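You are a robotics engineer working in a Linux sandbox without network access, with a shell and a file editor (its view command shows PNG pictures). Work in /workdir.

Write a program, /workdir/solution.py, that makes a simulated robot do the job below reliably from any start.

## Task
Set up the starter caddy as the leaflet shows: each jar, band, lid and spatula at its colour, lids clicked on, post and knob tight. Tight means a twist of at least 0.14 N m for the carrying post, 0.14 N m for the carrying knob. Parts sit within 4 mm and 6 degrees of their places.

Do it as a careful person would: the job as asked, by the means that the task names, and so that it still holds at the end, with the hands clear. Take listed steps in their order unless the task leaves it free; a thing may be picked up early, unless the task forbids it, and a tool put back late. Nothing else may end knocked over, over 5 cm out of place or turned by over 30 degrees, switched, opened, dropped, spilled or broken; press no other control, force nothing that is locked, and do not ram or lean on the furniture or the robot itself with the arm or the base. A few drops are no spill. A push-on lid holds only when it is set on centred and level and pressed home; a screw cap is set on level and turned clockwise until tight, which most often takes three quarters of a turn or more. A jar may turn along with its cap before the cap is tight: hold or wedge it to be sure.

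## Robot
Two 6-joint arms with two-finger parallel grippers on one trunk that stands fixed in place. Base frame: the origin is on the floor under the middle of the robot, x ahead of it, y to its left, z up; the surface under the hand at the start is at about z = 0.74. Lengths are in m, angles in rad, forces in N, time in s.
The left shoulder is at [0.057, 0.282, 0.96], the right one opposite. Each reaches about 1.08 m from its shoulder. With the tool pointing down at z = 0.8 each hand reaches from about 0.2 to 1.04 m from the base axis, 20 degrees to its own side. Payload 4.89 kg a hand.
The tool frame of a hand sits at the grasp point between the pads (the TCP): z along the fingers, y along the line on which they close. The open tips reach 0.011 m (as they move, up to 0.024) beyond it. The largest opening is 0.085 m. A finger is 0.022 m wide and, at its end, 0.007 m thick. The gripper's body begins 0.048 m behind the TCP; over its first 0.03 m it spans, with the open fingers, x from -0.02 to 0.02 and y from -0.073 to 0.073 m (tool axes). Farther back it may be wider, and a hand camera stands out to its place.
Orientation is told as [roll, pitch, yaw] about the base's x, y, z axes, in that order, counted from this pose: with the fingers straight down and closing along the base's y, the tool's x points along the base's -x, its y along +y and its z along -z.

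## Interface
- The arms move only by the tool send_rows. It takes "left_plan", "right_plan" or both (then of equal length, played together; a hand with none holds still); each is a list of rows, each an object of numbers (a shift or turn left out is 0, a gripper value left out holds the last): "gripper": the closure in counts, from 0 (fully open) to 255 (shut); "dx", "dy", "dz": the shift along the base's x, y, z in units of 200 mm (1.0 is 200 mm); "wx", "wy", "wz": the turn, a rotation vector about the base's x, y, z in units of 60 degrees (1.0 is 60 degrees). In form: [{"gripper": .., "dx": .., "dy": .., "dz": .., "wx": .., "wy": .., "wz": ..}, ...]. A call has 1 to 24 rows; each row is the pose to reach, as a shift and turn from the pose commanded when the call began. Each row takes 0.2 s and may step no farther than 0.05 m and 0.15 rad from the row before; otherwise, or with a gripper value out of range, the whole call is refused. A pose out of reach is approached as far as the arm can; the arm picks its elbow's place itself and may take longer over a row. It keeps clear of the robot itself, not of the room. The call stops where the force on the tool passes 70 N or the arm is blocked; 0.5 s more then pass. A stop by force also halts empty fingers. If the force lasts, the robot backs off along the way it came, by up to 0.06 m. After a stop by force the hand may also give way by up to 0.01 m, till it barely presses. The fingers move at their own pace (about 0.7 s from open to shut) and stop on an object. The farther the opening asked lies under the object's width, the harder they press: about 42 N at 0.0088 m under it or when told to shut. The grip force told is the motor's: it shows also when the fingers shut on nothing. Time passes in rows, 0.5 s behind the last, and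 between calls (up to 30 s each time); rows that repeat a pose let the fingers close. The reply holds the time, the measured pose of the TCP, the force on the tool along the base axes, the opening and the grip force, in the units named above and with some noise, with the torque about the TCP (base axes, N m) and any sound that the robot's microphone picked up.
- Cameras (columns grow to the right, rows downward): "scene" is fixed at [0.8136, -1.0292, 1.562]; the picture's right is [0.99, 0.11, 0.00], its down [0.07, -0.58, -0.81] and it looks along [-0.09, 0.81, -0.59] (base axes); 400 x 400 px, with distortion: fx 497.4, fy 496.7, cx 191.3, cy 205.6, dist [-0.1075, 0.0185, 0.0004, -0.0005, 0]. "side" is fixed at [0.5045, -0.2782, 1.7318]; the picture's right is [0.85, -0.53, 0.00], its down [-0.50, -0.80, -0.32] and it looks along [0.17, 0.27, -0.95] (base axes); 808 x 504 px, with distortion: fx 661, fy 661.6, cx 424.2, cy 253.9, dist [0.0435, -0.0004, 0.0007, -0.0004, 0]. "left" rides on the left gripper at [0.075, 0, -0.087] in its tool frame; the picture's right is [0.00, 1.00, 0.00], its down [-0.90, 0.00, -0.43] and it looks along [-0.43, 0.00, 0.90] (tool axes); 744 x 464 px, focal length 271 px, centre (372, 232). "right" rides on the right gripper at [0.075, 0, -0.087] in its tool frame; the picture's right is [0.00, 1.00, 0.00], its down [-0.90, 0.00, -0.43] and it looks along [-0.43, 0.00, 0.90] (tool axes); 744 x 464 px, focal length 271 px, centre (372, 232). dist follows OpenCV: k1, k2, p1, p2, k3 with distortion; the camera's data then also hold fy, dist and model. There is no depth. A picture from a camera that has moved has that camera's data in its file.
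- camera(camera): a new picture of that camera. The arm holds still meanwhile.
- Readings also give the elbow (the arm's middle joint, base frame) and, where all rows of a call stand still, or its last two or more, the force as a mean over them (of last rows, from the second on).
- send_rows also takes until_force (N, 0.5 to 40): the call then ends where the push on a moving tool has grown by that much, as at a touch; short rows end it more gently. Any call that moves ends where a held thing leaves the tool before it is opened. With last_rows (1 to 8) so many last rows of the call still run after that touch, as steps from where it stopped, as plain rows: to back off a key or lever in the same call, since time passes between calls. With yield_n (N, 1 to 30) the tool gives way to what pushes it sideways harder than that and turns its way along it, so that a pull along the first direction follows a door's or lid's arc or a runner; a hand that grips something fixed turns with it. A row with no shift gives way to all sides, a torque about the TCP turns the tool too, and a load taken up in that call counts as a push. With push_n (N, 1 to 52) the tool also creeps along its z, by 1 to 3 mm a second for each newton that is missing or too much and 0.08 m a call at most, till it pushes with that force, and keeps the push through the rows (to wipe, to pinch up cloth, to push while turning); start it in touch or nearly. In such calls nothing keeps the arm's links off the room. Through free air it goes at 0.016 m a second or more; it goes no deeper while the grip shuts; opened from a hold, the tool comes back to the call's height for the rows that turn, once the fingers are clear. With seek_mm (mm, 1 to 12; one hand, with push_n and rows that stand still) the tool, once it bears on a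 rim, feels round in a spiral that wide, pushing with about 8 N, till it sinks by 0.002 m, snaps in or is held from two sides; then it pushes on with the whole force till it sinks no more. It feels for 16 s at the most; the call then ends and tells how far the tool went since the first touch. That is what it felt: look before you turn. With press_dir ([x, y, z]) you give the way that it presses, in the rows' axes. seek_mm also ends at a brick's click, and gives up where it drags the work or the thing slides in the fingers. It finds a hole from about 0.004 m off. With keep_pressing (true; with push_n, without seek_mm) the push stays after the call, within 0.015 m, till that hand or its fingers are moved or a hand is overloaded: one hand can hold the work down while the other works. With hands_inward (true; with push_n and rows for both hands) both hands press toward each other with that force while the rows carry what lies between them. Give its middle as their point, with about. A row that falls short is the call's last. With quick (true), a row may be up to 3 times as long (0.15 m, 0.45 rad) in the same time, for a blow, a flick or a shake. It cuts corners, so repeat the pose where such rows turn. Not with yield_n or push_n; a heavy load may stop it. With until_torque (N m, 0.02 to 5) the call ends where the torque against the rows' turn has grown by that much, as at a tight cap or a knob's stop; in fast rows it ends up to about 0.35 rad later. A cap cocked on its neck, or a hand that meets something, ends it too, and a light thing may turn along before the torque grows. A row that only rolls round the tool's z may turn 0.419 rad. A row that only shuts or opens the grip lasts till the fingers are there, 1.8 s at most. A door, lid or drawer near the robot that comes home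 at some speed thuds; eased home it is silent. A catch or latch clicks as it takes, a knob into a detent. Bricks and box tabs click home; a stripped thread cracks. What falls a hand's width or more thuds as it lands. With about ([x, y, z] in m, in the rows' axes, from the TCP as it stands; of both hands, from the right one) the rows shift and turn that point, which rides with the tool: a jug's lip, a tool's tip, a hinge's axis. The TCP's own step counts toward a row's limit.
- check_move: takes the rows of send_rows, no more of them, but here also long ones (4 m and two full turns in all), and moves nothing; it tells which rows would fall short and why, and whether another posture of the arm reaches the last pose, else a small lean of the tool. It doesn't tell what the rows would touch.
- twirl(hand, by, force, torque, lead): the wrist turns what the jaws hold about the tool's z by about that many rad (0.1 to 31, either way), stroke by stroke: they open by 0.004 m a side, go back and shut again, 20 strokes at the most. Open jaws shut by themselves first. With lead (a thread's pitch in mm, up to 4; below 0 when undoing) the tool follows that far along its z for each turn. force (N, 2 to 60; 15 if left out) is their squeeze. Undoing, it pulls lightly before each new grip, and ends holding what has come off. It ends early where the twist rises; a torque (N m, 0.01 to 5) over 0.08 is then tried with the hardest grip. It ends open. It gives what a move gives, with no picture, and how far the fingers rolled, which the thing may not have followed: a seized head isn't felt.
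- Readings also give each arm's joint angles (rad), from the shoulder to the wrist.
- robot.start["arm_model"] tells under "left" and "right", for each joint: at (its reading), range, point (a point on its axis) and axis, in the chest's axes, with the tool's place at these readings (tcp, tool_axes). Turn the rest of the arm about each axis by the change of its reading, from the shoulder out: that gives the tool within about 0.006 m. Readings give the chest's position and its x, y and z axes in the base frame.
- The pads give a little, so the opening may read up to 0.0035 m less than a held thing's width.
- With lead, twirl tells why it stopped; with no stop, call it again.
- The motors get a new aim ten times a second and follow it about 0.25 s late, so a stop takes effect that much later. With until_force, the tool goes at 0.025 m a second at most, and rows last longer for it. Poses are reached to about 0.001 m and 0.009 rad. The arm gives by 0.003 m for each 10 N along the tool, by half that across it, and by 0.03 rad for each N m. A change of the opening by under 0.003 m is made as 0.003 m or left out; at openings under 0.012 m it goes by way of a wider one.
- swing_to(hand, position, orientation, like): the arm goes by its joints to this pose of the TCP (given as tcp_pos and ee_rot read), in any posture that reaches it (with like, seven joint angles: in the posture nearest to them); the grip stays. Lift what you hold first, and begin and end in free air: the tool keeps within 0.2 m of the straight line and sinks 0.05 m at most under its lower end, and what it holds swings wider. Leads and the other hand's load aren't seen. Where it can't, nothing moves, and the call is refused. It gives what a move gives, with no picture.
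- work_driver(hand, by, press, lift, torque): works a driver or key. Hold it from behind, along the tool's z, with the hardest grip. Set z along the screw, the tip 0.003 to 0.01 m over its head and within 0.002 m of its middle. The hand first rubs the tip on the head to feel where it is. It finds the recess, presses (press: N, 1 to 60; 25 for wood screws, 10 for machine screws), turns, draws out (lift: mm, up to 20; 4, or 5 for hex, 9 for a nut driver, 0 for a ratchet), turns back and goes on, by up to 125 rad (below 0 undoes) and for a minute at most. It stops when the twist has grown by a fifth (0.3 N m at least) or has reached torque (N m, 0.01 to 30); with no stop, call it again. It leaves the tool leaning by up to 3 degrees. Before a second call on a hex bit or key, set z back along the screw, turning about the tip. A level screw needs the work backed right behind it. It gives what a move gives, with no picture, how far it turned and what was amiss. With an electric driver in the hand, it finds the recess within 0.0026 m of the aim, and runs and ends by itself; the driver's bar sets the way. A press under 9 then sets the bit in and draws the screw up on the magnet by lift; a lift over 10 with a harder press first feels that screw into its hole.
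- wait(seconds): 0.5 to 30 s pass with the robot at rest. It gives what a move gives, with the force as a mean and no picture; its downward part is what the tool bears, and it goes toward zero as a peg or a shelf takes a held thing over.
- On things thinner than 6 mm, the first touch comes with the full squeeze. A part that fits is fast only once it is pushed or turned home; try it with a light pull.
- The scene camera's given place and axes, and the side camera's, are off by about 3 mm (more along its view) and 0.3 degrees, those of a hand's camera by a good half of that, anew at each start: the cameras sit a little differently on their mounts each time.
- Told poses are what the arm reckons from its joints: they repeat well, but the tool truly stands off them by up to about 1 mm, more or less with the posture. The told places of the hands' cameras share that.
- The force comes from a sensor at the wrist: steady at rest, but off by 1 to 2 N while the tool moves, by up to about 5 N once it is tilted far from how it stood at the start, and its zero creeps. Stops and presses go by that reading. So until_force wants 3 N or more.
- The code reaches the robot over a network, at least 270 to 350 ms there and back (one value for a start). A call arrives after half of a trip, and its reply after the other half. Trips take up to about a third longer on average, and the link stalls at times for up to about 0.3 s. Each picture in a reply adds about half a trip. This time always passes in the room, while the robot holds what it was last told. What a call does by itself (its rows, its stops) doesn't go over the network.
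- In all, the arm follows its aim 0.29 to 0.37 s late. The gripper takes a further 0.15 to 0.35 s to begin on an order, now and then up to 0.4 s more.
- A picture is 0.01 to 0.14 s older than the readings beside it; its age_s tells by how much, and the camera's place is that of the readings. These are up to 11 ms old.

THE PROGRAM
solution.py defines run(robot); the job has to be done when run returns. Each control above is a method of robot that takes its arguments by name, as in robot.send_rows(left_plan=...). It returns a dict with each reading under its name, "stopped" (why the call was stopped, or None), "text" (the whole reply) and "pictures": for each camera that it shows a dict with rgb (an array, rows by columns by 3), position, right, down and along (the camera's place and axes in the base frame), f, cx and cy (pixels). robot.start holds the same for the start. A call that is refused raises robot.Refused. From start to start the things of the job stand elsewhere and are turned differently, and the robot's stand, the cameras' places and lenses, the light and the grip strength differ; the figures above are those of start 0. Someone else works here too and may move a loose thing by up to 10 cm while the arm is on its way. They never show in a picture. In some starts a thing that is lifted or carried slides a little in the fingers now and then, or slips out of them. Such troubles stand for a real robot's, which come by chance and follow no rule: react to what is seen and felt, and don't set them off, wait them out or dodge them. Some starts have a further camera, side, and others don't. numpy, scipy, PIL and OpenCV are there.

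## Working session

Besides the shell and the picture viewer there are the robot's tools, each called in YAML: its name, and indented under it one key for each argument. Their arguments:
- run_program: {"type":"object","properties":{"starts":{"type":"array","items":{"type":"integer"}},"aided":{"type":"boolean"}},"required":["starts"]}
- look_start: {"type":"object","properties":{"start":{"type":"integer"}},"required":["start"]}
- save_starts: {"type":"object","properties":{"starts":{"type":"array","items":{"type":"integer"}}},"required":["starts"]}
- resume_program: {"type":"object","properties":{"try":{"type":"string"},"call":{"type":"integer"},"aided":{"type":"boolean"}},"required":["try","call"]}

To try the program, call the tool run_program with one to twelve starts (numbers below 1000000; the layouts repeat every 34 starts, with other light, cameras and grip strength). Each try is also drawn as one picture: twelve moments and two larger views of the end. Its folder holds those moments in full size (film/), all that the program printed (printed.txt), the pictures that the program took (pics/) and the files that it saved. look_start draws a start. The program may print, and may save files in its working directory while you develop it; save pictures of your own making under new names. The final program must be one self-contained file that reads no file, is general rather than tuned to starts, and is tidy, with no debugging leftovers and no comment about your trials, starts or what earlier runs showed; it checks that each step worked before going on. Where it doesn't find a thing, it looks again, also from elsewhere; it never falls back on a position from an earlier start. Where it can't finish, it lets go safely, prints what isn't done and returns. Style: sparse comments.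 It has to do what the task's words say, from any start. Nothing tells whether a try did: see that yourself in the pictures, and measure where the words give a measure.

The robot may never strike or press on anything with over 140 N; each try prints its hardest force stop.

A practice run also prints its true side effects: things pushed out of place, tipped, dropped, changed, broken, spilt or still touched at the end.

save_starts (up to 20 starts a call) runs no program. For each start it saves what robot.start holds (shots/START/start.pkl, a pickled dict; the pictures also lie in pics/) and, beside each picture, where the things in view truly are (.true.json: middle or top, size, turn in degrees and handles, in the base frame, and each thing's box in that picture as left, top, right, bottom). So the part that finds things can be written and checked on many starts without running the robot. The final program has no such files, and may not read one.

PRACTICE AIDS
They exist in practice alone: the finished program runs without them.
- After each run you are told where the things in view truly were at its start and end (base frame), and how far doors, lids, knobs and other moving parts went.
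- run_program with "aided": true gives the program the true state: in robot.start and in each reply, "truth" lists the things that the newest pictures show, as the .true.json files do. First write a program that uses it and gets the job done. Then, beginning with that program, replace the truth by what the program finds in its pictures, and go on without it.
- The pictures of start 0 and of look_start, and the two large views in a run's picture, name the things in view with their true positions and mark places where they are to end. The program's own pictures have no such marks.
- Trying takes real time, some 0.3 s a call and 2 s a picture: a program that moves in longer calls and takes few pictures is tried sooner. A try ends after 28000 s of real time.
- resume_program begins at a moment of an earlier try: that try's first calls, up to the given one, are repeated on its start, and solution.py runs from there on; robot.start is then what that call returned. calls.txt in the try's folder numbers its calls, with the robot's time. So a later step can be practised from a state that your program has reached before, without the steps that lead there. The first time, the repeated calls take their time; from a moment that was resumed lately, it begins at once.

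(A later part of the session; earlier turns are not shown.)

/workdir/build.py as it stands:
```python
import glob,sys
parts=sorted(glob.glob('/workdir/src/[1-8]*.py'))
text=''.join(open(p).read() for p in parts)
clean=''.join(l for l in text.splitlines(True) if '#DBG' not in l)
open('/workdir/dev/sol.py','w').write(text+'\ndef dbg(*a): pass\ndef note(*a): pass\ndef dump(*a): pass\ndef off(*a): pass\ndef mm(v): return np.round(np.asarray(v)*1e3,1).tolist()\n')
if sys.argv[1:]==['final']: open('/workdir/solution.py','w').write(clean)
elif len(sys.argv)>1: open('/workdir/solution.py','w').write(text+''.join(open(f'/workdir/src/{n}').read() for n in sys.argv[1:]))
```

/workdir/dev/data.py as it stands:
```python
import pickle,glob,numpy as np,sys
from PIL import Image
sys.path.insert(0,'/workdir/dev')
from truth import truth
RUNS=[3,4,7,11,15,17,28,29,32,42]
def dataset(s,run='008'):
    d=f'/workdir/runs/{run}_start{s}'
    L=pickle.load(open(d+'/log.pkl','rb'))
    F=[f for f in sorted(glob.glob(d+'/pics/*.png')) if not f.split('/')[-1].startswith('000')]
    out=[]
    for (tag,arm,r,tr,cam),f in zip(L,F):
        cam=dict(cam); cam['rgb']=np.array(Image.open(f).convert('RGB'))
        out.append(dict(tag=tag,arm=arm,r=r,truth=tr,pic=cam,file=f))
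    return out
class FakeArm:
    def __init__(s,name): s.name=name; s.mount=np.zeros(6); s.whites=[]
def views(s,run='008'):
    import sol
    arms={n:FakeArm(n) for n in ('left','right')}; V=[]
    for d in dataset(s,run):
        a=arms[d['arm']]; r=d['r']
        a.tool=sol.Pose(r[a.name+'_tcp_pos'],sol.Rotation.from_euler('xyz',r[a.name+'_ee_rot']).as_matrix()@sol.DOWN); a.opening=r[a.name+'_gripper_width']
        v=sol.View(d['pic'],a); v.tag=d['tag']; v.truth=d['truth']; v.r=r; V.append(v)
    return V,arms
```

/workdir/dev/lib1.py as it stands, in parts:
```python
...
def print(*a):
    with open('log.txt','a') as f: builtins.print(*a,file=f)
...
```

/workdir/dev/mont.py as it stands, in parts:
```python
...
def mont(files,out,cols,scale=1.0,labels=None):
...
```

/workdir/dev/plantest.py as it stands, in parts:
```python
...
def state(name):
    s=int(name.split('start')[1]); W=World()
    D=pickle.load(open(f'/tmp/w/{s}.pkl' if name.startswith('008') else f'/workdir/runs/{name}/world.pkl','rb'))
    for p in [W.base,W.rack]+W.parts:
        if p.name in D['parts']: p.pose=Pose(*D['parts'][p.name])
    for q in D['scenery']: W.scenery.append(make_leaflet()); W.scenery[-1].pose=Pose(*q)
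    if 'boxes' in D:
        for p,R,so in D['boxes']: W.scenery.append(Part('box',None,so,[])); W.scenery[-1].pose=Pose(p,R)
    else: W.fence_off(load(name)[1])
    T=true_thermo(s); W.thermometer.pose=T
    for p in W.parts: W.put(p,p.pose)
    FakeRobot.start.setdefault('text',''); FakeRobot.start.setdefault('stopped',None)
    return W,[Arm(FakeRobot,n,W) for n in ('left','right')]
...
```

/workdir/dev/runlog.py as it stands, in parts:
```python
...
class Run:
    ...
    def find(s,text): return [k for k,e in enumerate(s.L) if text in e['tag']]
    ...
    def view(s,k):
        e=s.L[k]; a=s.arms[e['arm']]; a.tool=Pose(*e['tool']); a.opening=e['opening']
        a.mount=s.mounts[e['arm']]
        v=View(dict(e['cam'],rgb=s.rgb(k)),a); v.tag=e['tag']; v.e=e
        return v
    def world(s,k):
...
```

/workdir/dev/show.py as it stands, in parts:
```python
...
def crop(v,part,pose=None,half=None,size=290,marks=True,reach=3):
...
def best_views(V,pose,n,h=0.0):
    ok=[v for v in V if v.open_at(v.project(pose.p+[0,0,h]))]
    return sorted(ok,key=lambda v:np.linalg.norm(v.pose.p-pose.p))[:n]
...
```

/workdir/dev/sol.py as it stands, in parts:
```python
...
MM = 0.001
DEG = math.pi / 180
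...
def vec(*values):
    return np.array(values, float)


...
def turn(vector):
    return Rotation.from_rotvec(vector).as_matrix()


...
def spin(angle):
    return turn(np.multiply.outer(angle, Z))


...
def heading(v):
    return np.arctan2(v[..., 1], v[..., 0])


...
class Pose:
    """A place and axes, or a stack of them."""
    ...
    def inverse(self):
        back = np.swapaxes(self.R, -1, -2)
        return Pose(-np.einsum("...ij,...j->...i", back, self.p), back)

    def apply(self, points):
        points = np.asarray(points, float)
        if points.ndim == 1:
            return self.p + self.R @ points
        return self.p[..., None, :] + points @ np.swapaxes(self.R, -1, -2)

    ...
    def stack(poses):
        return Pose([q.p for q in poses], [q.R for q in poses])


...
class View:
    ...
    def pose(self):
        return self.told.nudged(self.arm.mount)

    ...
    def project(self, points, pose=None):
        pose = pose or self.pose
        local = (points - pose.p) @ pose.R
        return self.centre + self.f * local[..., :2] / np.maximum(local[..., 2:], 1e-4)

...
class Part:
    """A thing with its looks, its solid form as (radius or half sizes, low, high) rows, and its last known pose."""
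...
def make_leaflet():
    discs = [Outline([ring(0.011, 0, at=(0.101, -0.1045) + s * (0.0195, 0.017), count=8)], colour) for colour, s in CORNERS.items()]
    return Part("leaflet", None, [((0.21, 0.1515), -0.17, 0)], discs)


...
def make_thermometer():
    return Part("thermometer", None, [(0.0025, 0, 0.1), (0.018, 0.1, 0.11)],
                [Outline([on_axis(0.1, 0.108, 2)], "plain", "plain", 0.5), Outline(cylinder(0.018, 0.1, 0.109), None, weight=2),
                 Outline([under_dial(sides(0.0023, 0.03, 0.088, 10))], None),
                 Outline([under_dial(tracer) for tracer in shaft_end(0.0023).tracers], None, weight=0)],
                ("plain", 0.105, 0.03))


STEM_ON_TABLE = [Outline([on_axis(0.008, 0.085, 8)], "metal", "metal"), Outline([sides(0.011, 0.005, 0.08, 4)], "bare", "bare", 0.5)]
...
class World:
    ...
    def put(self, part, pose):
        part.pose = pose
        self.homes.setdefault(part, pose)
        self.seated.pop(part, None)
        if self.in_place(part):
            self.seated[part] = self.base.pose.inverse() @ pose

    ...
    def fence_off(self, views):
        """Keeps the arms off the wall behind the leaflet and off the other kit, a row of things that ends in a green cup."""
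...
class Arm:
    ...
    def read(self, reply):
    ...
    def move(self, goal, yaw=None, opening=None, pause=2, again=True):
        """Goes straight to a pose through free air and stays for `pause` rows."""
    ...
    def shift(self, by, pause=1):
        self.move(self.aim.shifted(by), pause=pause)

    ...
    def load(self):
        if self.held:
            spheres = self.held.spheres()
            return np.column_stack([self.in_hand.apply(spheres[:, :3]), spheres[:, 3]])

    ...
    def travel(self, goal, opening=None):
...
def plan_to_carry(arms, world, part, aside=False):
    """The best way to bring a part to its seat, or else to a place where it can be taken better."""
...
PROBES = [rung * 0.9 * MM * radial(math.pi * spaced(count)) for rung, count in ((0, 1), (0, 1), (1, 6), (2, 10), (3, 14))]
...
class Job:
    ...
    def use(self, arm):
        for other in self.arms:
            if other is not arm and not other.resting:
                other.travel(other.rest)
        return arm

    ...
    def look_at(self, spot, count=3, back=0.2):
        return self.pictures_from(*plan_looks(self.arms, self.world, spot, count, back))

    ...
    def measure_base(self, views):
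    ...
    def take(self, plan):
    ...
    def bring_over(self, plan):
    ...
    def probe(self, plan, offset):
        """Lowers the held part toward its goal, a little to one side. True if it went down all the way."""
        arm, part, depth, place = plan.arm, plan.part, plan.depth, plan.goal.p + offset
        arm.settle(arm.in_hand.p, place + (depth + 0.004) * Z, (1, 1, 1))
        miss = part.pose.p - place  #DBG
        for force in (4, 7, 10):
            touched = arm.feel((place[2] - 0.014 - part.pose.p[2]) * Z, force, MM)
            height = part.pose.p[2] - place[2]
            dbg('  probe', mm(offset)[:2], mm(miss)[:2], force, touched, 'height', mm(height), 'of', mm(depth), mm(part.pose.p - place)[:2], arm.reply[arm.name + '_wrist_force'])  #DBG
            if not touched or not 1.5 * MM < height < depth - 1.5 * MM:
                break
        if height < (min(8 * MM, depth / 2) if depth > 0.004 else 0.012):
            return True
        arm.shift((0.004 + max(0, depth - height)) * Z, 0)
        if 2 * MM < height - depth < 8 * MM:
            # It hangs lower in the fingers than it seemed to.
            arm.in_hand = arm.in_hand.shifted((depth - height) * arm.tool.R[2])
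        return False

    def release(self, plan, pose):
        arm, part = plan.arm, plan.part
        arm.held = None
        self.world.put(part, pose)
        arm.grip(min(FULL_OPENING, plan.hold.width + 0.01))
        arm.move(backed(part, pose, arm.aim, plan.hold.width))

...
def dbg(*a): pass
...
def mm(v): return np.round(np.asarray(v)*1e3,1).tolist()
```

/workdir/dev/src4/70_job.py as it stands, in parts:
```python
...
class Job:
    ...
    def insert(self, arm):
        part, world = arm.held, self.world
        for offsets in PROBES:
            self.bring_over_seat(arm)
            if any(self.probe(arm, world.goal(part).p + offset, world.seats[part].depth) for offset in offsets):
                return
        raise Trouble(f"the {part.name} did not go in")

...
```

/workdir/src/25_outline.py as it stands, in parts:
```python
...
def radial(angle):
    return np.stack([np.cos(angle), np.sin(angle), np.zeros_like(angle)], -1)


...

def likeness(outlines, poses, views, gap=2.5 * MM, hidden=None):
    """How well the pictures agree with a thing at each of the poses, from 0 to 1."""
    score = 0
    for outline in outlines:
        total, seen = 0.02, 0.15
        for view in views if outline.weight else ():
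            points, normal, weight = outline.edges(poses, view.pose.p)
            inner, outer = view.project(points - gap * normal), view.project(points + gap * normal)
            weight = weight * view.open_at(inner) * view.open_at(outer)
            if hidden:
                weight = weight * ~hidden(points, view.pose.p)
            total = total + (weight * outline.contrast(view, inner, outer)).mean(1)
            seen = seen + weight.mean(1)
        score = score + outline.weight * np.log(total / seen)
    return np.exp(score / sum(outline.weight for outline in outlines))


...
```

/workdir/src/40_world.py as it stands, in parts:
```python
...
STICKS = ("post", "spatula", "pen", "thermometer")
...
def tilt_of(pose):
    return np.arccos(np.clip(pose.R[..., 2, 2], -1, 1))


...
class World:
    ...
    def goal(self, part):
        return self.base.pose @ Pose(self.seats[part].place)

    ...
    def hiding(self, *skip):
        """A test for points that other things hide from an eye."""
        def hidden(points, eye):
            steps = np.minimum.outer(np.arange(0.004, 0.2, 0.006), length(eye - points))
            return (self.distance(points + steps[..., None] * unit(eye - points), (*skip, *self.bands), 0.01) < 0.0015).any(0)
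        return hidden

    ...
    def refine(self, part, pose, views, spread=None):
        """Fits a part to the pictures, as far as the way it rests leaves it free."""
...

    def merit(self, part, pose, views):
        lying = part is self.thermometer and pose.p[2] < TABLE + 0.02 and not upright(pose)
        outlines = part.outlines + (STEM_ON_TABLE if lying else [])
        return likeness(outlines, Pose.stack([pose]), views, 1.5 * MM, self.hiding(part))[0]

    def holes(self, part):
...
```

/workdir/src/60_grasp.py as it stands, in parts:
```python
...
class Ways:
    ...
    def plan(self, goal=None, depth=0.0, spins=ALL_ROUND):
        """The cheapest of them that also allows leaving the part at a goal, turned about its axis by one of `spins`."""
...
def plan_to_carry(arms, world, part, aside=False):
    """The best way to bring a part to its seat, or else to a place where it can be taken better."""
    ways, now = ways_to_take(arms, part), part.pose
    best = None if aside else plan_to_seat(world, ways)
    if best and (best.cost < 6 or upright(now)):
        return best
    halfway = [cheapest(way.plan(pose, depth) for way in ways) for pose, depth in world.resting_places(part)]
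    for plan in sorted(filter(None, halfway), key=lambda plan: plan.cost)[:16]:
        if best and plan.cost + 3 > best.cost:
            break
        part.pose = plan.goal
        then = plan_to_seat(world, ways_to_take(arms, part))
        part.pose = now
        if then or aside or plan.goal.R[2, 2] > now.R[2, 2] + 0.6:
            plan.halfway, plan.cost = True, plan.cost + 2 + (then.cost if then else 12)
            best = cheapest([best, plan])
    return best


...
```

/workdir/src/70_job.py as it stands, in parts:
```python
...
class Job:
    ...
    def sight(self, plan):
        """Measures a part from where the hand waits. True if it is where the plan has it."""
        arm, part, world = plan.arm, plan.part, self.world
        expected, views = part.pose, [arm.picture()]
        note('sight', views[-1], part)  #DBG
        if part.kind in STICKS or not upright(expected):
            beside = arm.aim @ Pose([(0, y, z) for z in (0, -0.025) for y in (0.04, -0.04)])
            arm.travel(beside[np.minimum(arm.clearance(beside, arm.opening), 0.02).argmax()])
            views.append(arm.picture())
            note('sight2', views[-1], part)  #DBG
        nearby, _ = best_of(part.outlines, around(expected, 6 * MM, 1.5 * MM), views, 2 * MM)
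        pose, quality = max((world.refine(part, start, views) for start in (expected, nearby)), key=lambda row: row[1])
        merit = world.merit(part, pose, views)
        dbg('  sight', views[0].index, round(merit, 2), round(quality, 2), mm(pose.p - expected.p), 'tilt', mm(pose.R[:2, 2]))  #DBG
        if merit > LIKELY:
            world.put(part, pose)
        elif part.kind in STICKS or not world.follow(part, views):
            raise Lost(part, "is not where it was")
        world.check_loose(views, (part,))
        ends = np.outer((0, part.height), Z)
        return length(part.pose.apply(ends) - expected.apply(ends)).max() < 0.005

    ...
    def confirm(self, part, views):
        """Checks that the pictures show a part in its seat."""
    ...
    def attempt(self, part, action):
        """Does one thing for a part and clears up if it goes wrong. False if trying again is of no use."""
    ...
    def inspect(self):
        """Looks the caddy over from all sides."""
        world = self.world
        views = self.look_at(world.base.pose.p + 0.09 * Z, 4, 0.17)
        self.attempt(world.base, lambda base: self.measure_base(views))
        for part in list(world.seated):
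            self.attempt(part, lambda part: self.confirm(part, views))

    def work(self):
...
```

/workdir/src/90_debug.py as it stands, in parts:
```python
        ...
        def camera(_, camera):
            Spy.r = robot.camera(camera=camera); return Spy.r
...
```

```bash
cd /workdir && python - <<'EOF'
def sub(path, old, new, count=1):
    s=open(path).read(); assert s.count(old)>=1, (path, old); open(path,'w').write(s.replace(old,new,count))
sub('src/60_grasp.py', "if best and plan.cost + 3 > best.cost:", "if best and plan.cost + 5.5 > best.cost:")
sub('src/25_outline.py', '''def likeness(outlines, poses, views, gap=2.5 * MM, hidden=None):
    """How well the pictures agree with a thing at each of the poses, from 0 to 1."""
    score = 0
    for outline in outlines:
        total, seen = 0.02, 0.15
''', '''def likeness(outlines, poses, views, gap=2.5 * MM, hidden=None, unseen=0.13):
    """How well the pictures agree with a thing at each of the poses, from 0 to 1."""
    score = 0
    for outline in outlines:
        total, seen = 0.15 * unseen, 0.15
''')
sub('src/40_world.py', """    def merit(self, part, pose, views):
""", """    def merit(self, part, pose, views, unseen=0.13):
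""")
sub('src/40_world.py', """        outlines = part.outlines + (STEM_ON_TABLE if lying else [])
        return likeness(outlines, Pose.stack([pose]), views, 1.5 * MM, self.hiding(part))[0]
""", """        outlines = [outline for outline in part.outlines if outline.exact or outline.filled] + (STEM_ON_TABLE if lying else [])
        gap = (1.5 if part.kind in STICKS else 2.5) * MM
        return likeness(outlines, Pose.stack([pose]), views, gap, self.hiding(part), unseen)[0]
""")
sub('src/70_job.py', "merit = world.merit(part, pose, views)\n        dbg('  confirm'", "merit = world.merit(part, pose, views, unseen=0.5)\n        dbg('  confirm'")
sub('src/70_job.py', """        for part in list(world.seated):
            self.attempt(part, lambda part: self.confirm(part, views))
""", """        covered = [world.needs.get(part) for part in world.seated]
        for part in [part for part in world.seated if part not in covered]:
            self.attempt(part, lambda part: self.confirm(part, views))
""")
EOF
python build.py; cat > /tmp/t.py <<'EOF'
import sys;sys.path.insert(0,'/workdir/dev')
from runlog import *
for d in sorted(glob.glob('/workdir/runs/01[0-5]*')):
    try: L=pickle.load(open(d+'/log.pkl','rb'))
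    except: continue
    for k,e in enumerate(L):
        T=e['truth'] or []; th=[t for t in T if 'thermo' in t['name']]; b=[t for t in T if 'base' in t['name']]
        if th and b and not e['held'] and 'thermometer' in e['world']['seated']:
            l=spin(-b[0]['yaw']*DEG)@(np.array(th[0]['centre'])-b[0]['centre'])-(0,-0.062,0.041)
            print(d[-11:],k,round(e['time']),mm(l),th[0]['tilt'],th[0]['yaw']-b[0]['yaw'],th[0]['foot_top_z']); 
            if k>len(L)-100 and k>130: break
r=Run('015_start35'); W=r.world(124); th=W.thermometer; V=[r.view(k) for k in range(124,140)]
best=[]
for a in range(0,360,45):
    p=th.pose@Pose(0.011*Z,turn(radial(np.array(a*DEG))*5*DEG))@Pose(-0.011*Z)
    best.append(W.refine(th,p,V,vec(.001,.001,.001,.03,.03,0)))
p,q=max(best,key=lambda x:x[1]); l=W.goal(th).inverse()@p
print(q,mm(l.apply(np.outer((0,.022,.055,.105),Z))),tilt_of(l)/DEG)
mont([crop(v,th,p,size=370) for v in best_views(V,p,4,0.06)]+[crop(v,th,p,size=370,marks=False) for v in best_views([r.view(k) for k in (119,120,121,122)],W.homes.get(th,p),0)],'/tmp/a.png',4)
EOF
rm -f /tmp/a.png; python /tmp/t.py | awk 'NR<40 || /\[\[/'; grep -n "camera" runs/015_start35/calls.txt | sed -n '120,126p'
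```

```text
013_start38 103 1289 [-2.4, 0.4, 0.0] 5 137.0 [0.744, 0.858]
013_start56 106 1377 [-1.8, 4.0, 0.0] 6 -187.0 [0.743, 0.858]
013_start58 103 1412 [-0.0, -3.1, 0.0] 5 105.0 [0.744, 0.857]
015_start35 123 1499 [3.9, 3.2, 0.0] 6 -106.0 [0.743, 0.858]
015_start35 124 1503 [3.9, 3.2, 0.0] 6 -106.0 [0.743, 0.858]
015_start35 125 1508 [3.9, 3.2, 0.0] 6 -106.0 [0.743, 0.858]
015_start35 126 1512 [3.9, 3.2, 0.0] 6 -106.0 [0.743, 0.858]
015_start35 127 1517 [3.9, 3.2, 0.0] 6 -106.0 [0.743, 0.858]
015_start35 128 1533 [3.9, 3.2, 0.0] 6 -106.0 [0.743, 0.858]
015_start35 129 1536 [3.9, 3.2, 0.0] 6 -106.0 [0.743, 0.858]
015_start35 130 1541 [3.9, 3.2, 0.0] 6 -106.0 [0.743, 0.858]
015_start35 131 1546 [3.9, 3.2, 0.0] 6 -106.0 [0.743, 0.858]
015_start35 132 1552 [3.9, 3.2, 0.0] 6 -106.0 [0.743, 0.858]
015_start35 133 1555 [3.9, 3.2, 0.0] 6 -106.0 [0.743, 0.858]
015_start35 134 1561 [3.9, 3.2, 0.0] 6 -106.0 [0.743, 0.858]
015_start35 135 1566 [3.9, 3.2, 0.0] 6 -106.0 [0.743, 0.858]
015_start35 136 1570 [3.9, 3.2, 0.0] 6 -106.0 [0.743, 0.858]
015_start35 137 1578 [3.9, 3.2, 0.0] 6 -106.0 [0.743, 0.858]
015_start35 138 1582 [3.9, 3.2, 0.0] 6 -106.0 [0.743, 0.858]
015_start35 139 1587 [3.9, 3.2, 0.0] 6 -106.0 [0.743, 0.858]
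015_start35 140 1594 [3.9, 3.2, 0.0] 6 -106.0 [0.743, 0.858]
015_start35 141 1601 [3.9, 3.2, 0.0] 6 -106.0 [0.743, 0.858]
015_start35 142 1605 [3.9, 3.2, 0.0] 6 -106.0 [0.743, 0.858]
015_start35 143 1612 [3.9, 3.2, 0.0] 6 -106.0 [0.743, 0.858]
015_start35 144 1615 [3.9, 3.2, 0.0] 6 -106.0 [0.743, 0.858]
015_start35 145 1621 [3.9, 3.2, 0.0] 6 -106.0 [0.743, 0.858]
015_start35 146 1626 [3.9, 3.2, 0.0] 6 -106.0 [0.743, 0.858]
015_start35 147 1629 [3.9, 3.2, 0.0] 6 -106.0 [0.743, 0.858]
015_start35 148 1635 [3.9, 3.2, 0.0] 6 -106.0 [0.743, 0.858]
015_start35 149 1641 [3.9, 3.2, 0.0] 6 -106.0 [0.743, 0.858]
015_start35 150 1647 [3.9, 3.2, 0.0] 6 -106.0 [0.743, 0.858]
015_start35 151 1652 [3.9, 3.2, 0.0] 6 -106.0 [0.743, 0.858]
015_start35 152 1658 [3.9, 3.2, 0.0] 6 -106.0 [0.743, 0.858]
015_start35 153 1662 [3.9, 3.2, 0.0] 6 -106.0 [0.743, 0.858]
015_start35 154 1666 [3.9, 3.2, 0.0] 6 -106.0 [0.743, 0.858]
015_start35 155 1674 [3.9, 3.2, 0.0] 6 -106.0 [0.743, 0.858]
015_start35 156 1678 [3.9, 3.2, 0.0] 6 -106.0 [0.743, 0.858]
015_start35 157 1682 [3.9, 3.2, 0.0] 6 -106.0 [0.743, 0.858]
015_start35 158 1691 [3.9, 3.2, 0.0] 6 -106.0 [0.743, 0.858]
0.6844326799154926 [[-1.0, -2.0, 0.2], [0.8, -0.6, 22.1], [3.4, 1.4, 54.9], [7.4, 4.6, 104.7]] 5.825056787271407
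580:580 1457.5 s camera
582:582 1460.5 s camera
590:590 1474.6 s camera
593:593 1482.9 s camera
601:601 1499.9 s camera
603:603 1503.0 s camera
605:605 1507.9 s camera
```

View /tmp/a.png

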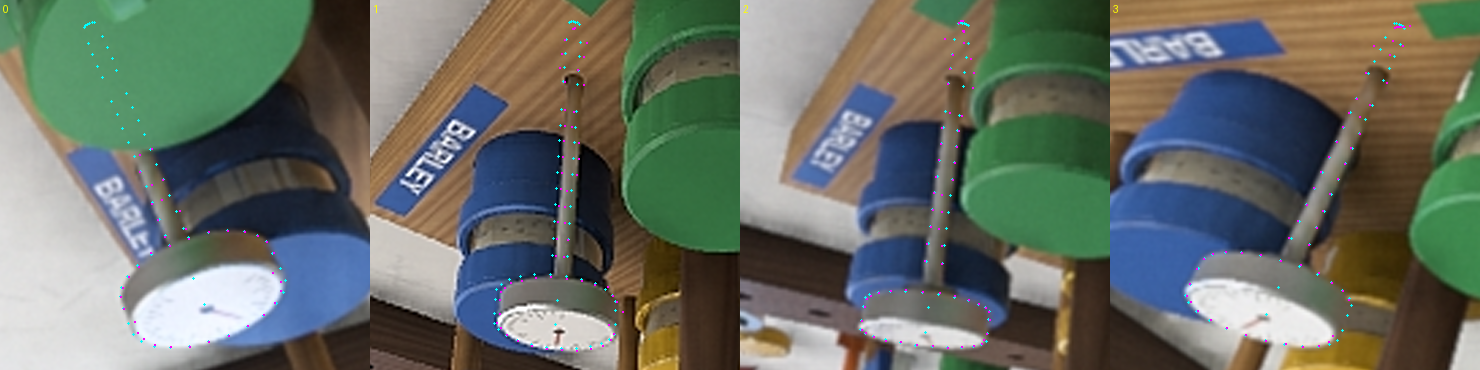

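```bash
cd /workdir && cat > dev/resume.py <<'EOF'
"""python dev/resume.py RUN k : writes src/92_state.py with the world at picture k and prints the call number"""
import sys,pickle,glob,numpy as np
sys.path.insert(0,'/workdir/dev')
from runlog import *
r=Run(sys.argv[1]); k=int(sys.argv[2]); e=r.L[k]; D=dict(e['world'])
if 'boxes' not in D:
    W=r.world(k); W.fence_off([r.view(j) for j in range(14)]); D['boxes']=[(q.pose.p,q.pose.R,q.solids) for q in W.scenery if q.kind!='leaflet']
def plain(x):
    if isinstance(x,dict): return {a:plain(b) for a,b in x.items()}
    if isinstance(x,(list,tuple)): return [plain(a) for a in x]
    if isinstance(x,(np.ndarray,np.generic)): return x.tolist()
    return x
homes=pickle.load(open(r.d+'/world.pkl','rb'))['parts']
S=plain(dict(D,homes=homes,mounts=r.mounts,whites={n:np.median(a.whites,0) for n,a in r.arms.items() if a.whites},held=e['held'],in_hand=e['in_hand'],arm=e['arm']))
open('/workdir/src/92_state.py','w').write(f'''

STATE = {S!r}
START = {plain({k:v for k,v in pickle.load(open('/workdir/shots/%d/start.pkl'%(int(r.d.split('start')[1])%34),'rb')).items() if k in ('arm_model','chest position')})!r}
def restore(robot):
    class Robot:
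        def __getattr__(self, n): return getattr(robot, n)
    fake = Robot(); fake.start = dict(START, **robot.wait(seconds=0.5)); fake.start['pictures'] = {{n: robot.camera(camera=n)['pictures'][n] for n in ('left', 'right')}}
    job = Job(fake); W = job.world; W.named = {{p.name: p for p in [W.base, W.rack] + W.parts}}
    for n, q in STATE['homes'].items():
        if n not in ('base', 'rack'): W.homes[W.named[n]] = Pose(*q)
    for n, q in STATE['parts'].items(): W.named[n].pose = Pose(*q)
    for n in STATE['seated']: W.put(W.named[n], W.named[n].pose); job.fast.add(W.named[n])
    for q in STATE['scenery']: W.scenery.append(make_leaflet()); W.scenery[-1].pose = Pose(*q)
    for p, R, so in STATE['boxes']: W.scenery.append(Part('box', None, so, [])); W.scenery[-1].pose = Pose(p, R)
    for arm in job.arms:
        arm.mount = np.array(STATE['mounts'][arm.name]); arm.whites = [np.array(STATE['whites'].get(arm.name, (190, 190, 190)))] * 5
        if STATE['held'] and arm.name == STATE['arm']: arm.held, arm.in_hand, arm.held_width = W.named[STATE['held']], Pose(*STATE['in_hand']), arm.opening
    return job
''')
calls=[l.split()[0] for l in open(r.d+'/calls.txt') if 'camera' in l]
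print('call',calls[k+len(calls)-len(r.L)],e['tag'])
EOF
python dev/resume.py 015_start35 123
cat > src/91_exp.py <<'EOF'


def experiment(robot):
    job = restore(robot); world = job.world; th = world.thermometer
    def measure():
        views = job.look_at(world.goal(th).p + 0.07 * Z, 2, 0.12)
        job.measure_base(views)
        starts = [world.goal(th) @ Pose(0.011 * Z, turn(radial(np.array(a * DEG)) * 4 * DEG)) @ Pose(-0.011 * Z) for a in range(0, 360, 45)]
        p, q = max((world.refine(th, s, views, vec(.001, .001, .0003, .03, .03, 0)) for s in starts), key=lambda r: r[1])
        l = world.goal(th).inverse() @ p
        T = views[-1].entry['truth']; t = [t for t in T if 'thermo' in t['name']]; b = [t for t in T if 'base' in t['name']]
        tr = t and b and (mm(spin(-b[0]['yaw'] * DEG) @ (np.array(t[0]['centre']) - b[0]['centre']) - (0, -0.062, 0.041)), t[0]['tilt'], t[0]['foot_top_z'])
        dbg('RESULT q', round(q, 2), 'tilt', round(tilt_of(l) / DEG, 1), 'dir', round(heading(l.R[:, 2]) / DEG), 'mid', mm(l.apply(0.055 * Z)), 'true', tr)
        world.put(th, p); world.seated.pop(th, None)
    measure()
    for direction, lean in ((0, 0), (0, 2), (90, 2), (180, 2), (270, 2), (45, 2), (225, 2), (0, 3.5), (90, 3.5), (270, 3.5), (315, 3.5), (0, 0)):
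        job.plan = plan = plan_to_carry(job.arms, world, th)
        arm = job.use(plan.arm); arm.travel(plan.approach, plan.opening)
        job.take(plan)
        for offsets in PROBES:
            job.bring_over(plan)
            if any(job.probe(plan, o) for o in offsets): break
        if lean:
            arm.shift(0.001 * Z)
            way = world.base.pose.R @ radial(np.array(direction * DEG))
            pivot = Pose(plan.goal.p + 0.004 * Z)
            arm.move(pivot @ Pose(np.zeros(3), turn(np.cross(Z, way) * lean * DEG)) @ pivot.inverse() @ arm.aim)
        l = world.goal(th).inverse() @ th.pose
        dbg('CASE', direction, lean, arm.name, 'lean', round(plan.lean / DEG), 'closing', round(heading(world.base.pose.R.T @ arm.tool.R[:, 1]) / DEG), 'held at', mm(l.p), round(tilt_of(l) / DEG, 1), round(heading(l.R[:, 2]) / DEG), arm.reply[arm.name + '_wrist_force'])
        job.release(plan, world.goal(th))
        measure()
_run = experiment
EOF
python build.py 90_debug.py 92_state.py 91_exp.py && python -c "import solution"
```

```text
call 601 done thermometer
```

resume_program:
  try: "015_start35"
  call: 601
  aided: true

```text
start 35: the program ran to its end; ended at 1858 s after 191 calls; force stops 0; side effects: none; picture: runs/016_start35/film.png
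truly, at the start (base frame, m): caddy base middle [0.703, 0.097, 0.76], turned -44.0 degrees; rye starter jar middle [0.515, 0.067, 0.779], turned 153.0 degrees; level band middle [0.789, -0.068, 0.746], turned -26.0 degrees; jar spatula middle [0.876, -0.114, 0.812], turned -45.0 degrees; wheat starter jar middle [0.769, 0.297, 0.779], turned 81.0 degrees; level band middle [0.603, -0.053, 0.746], turned -166.0 degrees; jar spatula middle [0.965, -0.025, 0.812], turned -45.0 degrees; spelt starter jar middle [0.514, 0.219, 0.779], turned 40.0 degrees; level band middle [0.943, 0.069, 0.746], turned -39.0 degrees; jar spatula middle [0.817, -0.173, 0.812], turned -45.0 degrees; barley starter jar middle [0.627, 0.292, 0.779], turned 84.0 degrees; level band middle [0.868, 0.005, 0.746], turned -40.0 degrees; jar spatula middle [0.906, -0.084, 0.812], turned -45.0 degrees; long thermometer middle [0.764, -0.209, 0.75], turned -126.0 degrees; marker pen middle [0.846, -0.144, 0.81], turned -45.0 degrees; jar lid middle [0.645, 0.475, 0.748], turned -34.0 degrees
truly, at the end (base frame, m): caddy base middle [0.703, 0.097, 0.76], turned -44.0 degrees; rye starter jar middle [0.696, 0.162, 0.789], turned 163.0 degrees; level band middle [0.696, 0.162, 0.796], turned 43.0 degrees; jar spatula middle [0.659, 0.199, 0.812], turned -45.0 degrees; wheat starter jar middle [0.768, 0.093, 0.789], turned 30.0 degrees; level band middle [0.768, 0.093, 0.796], turned -96.0 degrees; jar spatula middle [0.807, 0.056, 0.812], turned -45.0 degrees; spelt starter jar middle [0.639, 0.101, 0.789], turned 40.0 degrees; level band middle [0.638, 0.101, 0.796], turned -39.0 degrees; jar spatula middle [0.601, 0.139, 0.812], turned -45.0 degrees; barley starter jar middle [0.711, 0.032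, 0.789], turned 44.0 degrees; level band middle [0.711, 0.031, 0.796], turned -150.0 degrees; jar spatula middle [0.749, -0.004, 0.812], turned -45.0 degrees; long thermometer middle [0.649, 0.039, 0.773], turned 161.0 degrees; marker pen middle [0.746, 0.141, 0.81], turned -25.0 degrees; jar lid middle [0.696, 0.162, 0.823], turned -84.0 degrees
 line 2027, in run
    try: _run(robot)
         ~~~~^^^^^^^
  File "solution.py", line 2067, in experiment
    job.take(plan)
    ~~~~~~~~^^^^^^
  File "solution.py", line 1718, in take
    raise Lost(part, "was not between the fingers")
<run_path>.Lost: the thermometer was not between the fingers
```

```bash
cd /workdir
grep -v "  base" runs/016_start35/log.txt | cut -c1-200
```

```text
RESULT q 0.72 tilt 5.4 dir 40 mid [3.4, 3.0, 55.2] true ([3.9, 3.2, 0.0], 6, [0.743, 0.858])
  gripped 35.6 21.8 [-0.3, -0.1, 0.2]
  hold 2 0.72 [-0.3, -0.9, 1.5] 0.0 TRUE-est [-1.2, -0.6, 0.3] tilt 6
  hold 3 0.82 [0.2, -0.1, -0.1] 0.1 TRUE-est [-0.6, -0.4, 0.4] tilt 0
  probe [0.0, 0.0] [-0.1, -0.1] 4 True height -1.1 of 22.0 [0.6, -0.2] [-0.6, 0.0, 1.5]
CASE 0 0 right lean 0 closing 170 held at [0.6, 0.2, -1.1] 0.3 -169 [-0.6, 0.0, 1.5]
RESULT q 0.62 tilt 5.5 dir 138 mid [-3.5, 3.3, 55.0] true ([-3.1, 4.8, 0.0], 7, [0.743, 0.858])
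  gripped 36.0 22.3 [0.1, -0.2, 0.4]
  hold 6 0.69 [-0.3, -1.0, -0.0] 0.1 TRUE-est [0.2, -0.8, -0.5] tilt 7
  hold 7 0.76 [-3.5, -0.2, 1.9] 0.6 TRUE-est [-1.8, -2.7, 0.9] tilt 2
  probe [0.0, 0.0] [0.1, 0.3] 4 True height 20.1 of 22.0 [0.1, 0.2] [-0.9, 0.4, 1.1]
  probe [0.0, 0.0] [0.1, 0.3] 7 True height 20.1 of 22.0 [0.4, 0.6] [-0.6, 0.4, 1.1]
  probe [0.0, 0.0] [0.1, 0.3] 10 True height 20.1 of 22.0 [0.6, 1.0] [-0.5, 0.6, 1.6]
  hold 8 0.79 [-1.7, -0.0, 1.1] 0.5 TRUE-est [-2.6, -3.9, 2.8] tilt 3
  probe [0.0, 0.0] [0.1, 0.0] 4 True height 18.9 of 22.0 [0.6, 0.0] [-1.0, 0.4, 1.4]
  probe [0.0, 0.0] [0.1, 0.0] 7 True height 18.9 of 22.0 [0.9, 0.3] [-0.4, 0.0, 1.7]
  probe [0.0, 0.0] [0.1, 0.0] 10 True height 18.8 of 22.0 [0.3, 0.4] [-0.6, 0.2, 1.3]
  hold 9 0.76 [-0.1, -0.1, 0.0] 0.0 TRUE-est [-3.2, -5.1, 2.0] tilt 4
  probe [-0.8, -0.4] [-0.5, -0.0] 4 True height 18.7 of 22.0 [-0.2, 0.1] [-0.8, 0.5, 1.1]
  probe [-0.8, -0.4] [-0.5, -0.0] 7 True height 18.6 of 22.0 [0.0, 0.5] [-0.9, 0.7, 1.7]
  probe [-0.8, -0.4] [-0.5, -0.0] 10 True height 18.5 of 22.0 [-0.1, 0.7] [-1.1, 0.7, 1.9]
  probe [0.0, -0.9] [0.4, 0.3] 4 True height 18.5 of 22.0 [0.3, 0.3] [-0.6, 0.4, 1.3]
  probe [0.0, -0.9] [0.4, 0.3] 7 True height 18.4 of 22.0 [0.6, 0.7] [-0.5, 0.6, 1.8]
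  probe [0.0, -0.9] [0.4, 0.3] 10 True height 18.3 of 22.0 [1.0, 1.2] [-0.7, 0.2, 1.3]
  probe [0.8, -0.4] [0.2, -0.4] 4 True height 18.1 of 22.0 [0.1, 0.5] [-1.0, 0.4, 1.6]
  probe [0.8, -0.4] [0.2, -0.4] 7 True height 17.9 of 22.0 [0.4, 1.0] [-0.7, 0.6, 2.2]
  probe [0.8, -0.4] [0.2, -0.4] 10 True height 17.6 of 22.0 [0.3, 0.8] [-0.8, 0.5, 0.7]
  probe [0.8, 0.5] [-0.2, -0.3] 4 True height 17.6 of 22.0 [0.0, 0.3] [-0.4, 0.6, 1.4]
  probe [0.8, 0.5] [-0.2, -0.3] 7 True height 17.4 of 22.0 [0.5, 1.0] [-0.6, 0.6, 1.3]
  probe [0.8, 0.5] [-0.2, -0.3] 10 True height 17.1 of 22.0 [0.7, 0.6] [-0.6, 0.2, 1.5]
  probe [0.0, 0.9] [-0.2, 0.3] 4 True height 17.1 of 22.0 [-0.0, 0.1] [-0.7, 0.4, 1.3]
  probe [0.0, 0.9] [-0.2, 0.3] 7 True height 16.9 of 22.0 [0.5, 0.8] [-0.5, 0.5, 2.0]
  probe [0.0, 0.9] [-0.2, 0.3] 10 True height 16.7 of 22.0 [0.7, 1.2] [-0.8, 0.2, 1.2]
  probe [-0.8, 0.5] [-0.2, -0.3] 4 True height 16.6 of 22.0 [-0.1, -0.4] [-0.9, 0.1, 1.4]
  probe [-0.8, 0.5] [-0.2, -0.3] 7 True height 16.3 of 22.0 [0.4, 0.5] [-0.9, 0.4, 1.4]
  probe [-0.8, 0.5] [-0.2, -0.3] 10 True height 16.0 of 22.0 [0.5, 0.8] [-0.6, 0.6, 1.6]
  hold 10 0.58 [8.0, 0.5, -0.9] 4.0 TRUE-est [-5.1, -6.5, 3.9] tilt 12
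  hold 11 0.7 [0.0, -0.0, -0.0] 0.0 TRUE-est [-4.6, -6.8, 3.6] tilt 8
  probe [-1.7, -0.6] [0.3, -0.5] 4 True height 17.9 of 22.0 [-0.4, 0.0] [-0.7, 0.7, 1.2]
  probe [-1.7, -0.6] [0.3, -0.5] 7 True height 17.7 of 22.0 [-0.1, 0.4] [-0.8, 0.8, 1.1]
  probe [-1.7, -0.6] [0.3, -0.5] 10 True height 17.6 of 22.0 [0.5, 0.9] [-1.1, 0.6, 1.3]
  probe [-1.1, -1.5] [-0.0, 0.4] 4 True height 17.6 of 22.0 [0.1, 0.8] [-0.9, 0.5, 1.1]
  probe [-1.1, -1.5] [-0.0, 0.4] 7 True height 17.5 of 22.0 [0.4, 1.1] [-0.7, 0.5, 1.2]
  probe [-1.1, -1.5] [-0.0, 0.4] 10 True height 17.2 of 22.0 [0.5, 1.3] [-0.7, 0.8, 0.8]
  probe [0.0, -1.8] [0.0, 0.2] 4 True height 17.1 of 22.0 [0.0, 0.4] [-0.9, 1.0, 1.1]
  probe [0.0, -1.8] [0.0, 0.2] 7 True height 16.9 of 22.0 [0.5, 0.9] [-1.2, 0.9, 1.4]
  probe [0.0, -1.8] [0.0, 0.2] 10 True height 16.7 of 22.0 [0.9, 1.0] [-0.7, 0.6, 1.3]
  probe [1.1, -1.5] [-0.1, -0.1] 4 True height 16.5 of 22.0 [0.2, 0.1] [-1.0, 0.3, 1.3]
  probe [1.1, -1.5] [-0.1, -0.1] 7 True height 16.4 of 22.0 [0.3, 0.4] [-0.7, 0.4, 1.6]
  probe [1.1, -1.5] [-0.1, -0.1] 10 True height 16.3 of 22.0 [0.7, 0.8] [-0.6, 0.3, 1.2]
  probe [1.7, -0.6] [0.3, -0.3] 4 True height 16.1 of 22.0 [0.7, -0.1] [-0.8, 0.6, 1.2]
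  probe [1.7, -0.6] [0.3, -0.3] 7 True height 15.9 of 22.0 [1.1, 0.4] [-0.7, 0.2, 1.3]
  probe [1.7, -0.6] [0.3, -0.3] 10 True height 15.4 of 22.0 [1.1, 0.3] [-0.5, 0.6, 1.3]
  probe [1.7, 0.6] [-0.2, 0.0] 4 True height 15.3 of 22.0 [0.5, -0.8] [-0.9, 0.7, 1.7]
  probe [1.7, 0.6] [-0.2, 0.0] 7 True height 14.9 of 22.0 [0.7, 0.1] [-0.9, 0.8, 1.3]
  probe [1.7, 0.6] [-0.2, 0.0] 10 True height 14.2 of 22.0 [0.3, 0.2] [-0.7, 0.5, 0.2]
  probe [1.1, 1.5] [0.4, -0.7] 4 False height -13.4 of 22.0 [-0.5, -0.5] [-0.7, -0.1, 0.6]
CASE 0 2 right lean 0 closing -172 held at [0.1, 1.3, -12.4] 1.8 5 [-0.9, 0.5, -0.1]
RESULT q 0.44 tilt 3.3 dir -84 mid [-0.2, -2.3, 55.0] true ([1.4, -17.2, -28.0], 75, [0.734, 0.811])
  gripped 26.4 0.0 [0.1, 0.0, 0.1]
Traceback (most recent call last):
  File "solution.py", line 2027, in run
    try: _run(robot)
         ~~~~^^^^^^^
  File "solution.py", line 2067, in experiment
    job.take(plan)
    ~~~~~~~~^^^^^^
  File "solution.py", line 1718, in take
    raise Lost(part, "was not between the fingers")
<run_path>.Lost: the thermometer was not between the fingers

cpu 7
```

```bash
cd /workdir && cat > /tmp/t.py <<'EOF'
import sys;sys.path.insert(0,'/workdir/dev')
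from runlog import *
ims=[]
def one(r,k):
    e=r.L[k]; v=r.view(k); th=make_thermometer(); nxt=r.L[k+1]
    ih=nxt['in_hand'] if nxt['held'] else e['in_hand']
    pose=v.tool@Pose(*ih); th.pose=pose
    ims.append(crop(v,th,size=300))
    c=v.project(pose.p); im=Image.fromarray(v.rgb).crop((int(c[0])-25,int(c[1])-25,int(c[0])+25,int(c[1])+25)).resize((300,300),Image.BICUBIC); ims.append(im)
r=Run('016_start35')
for k in (2,3,6,7,9): one(r,k)
r=Run('015_start35')
for k in (121,122): one(r,k)
for n in ('013_start35','013_start38','013_start56'):
    r=Run(n); one(r,r.find('over thermo')[0])
mont(ims,'/tmp/a.png',6)
EOF
rm -f /tmp/a.png; python /tmp/t.py
```

```text
(no output)
```

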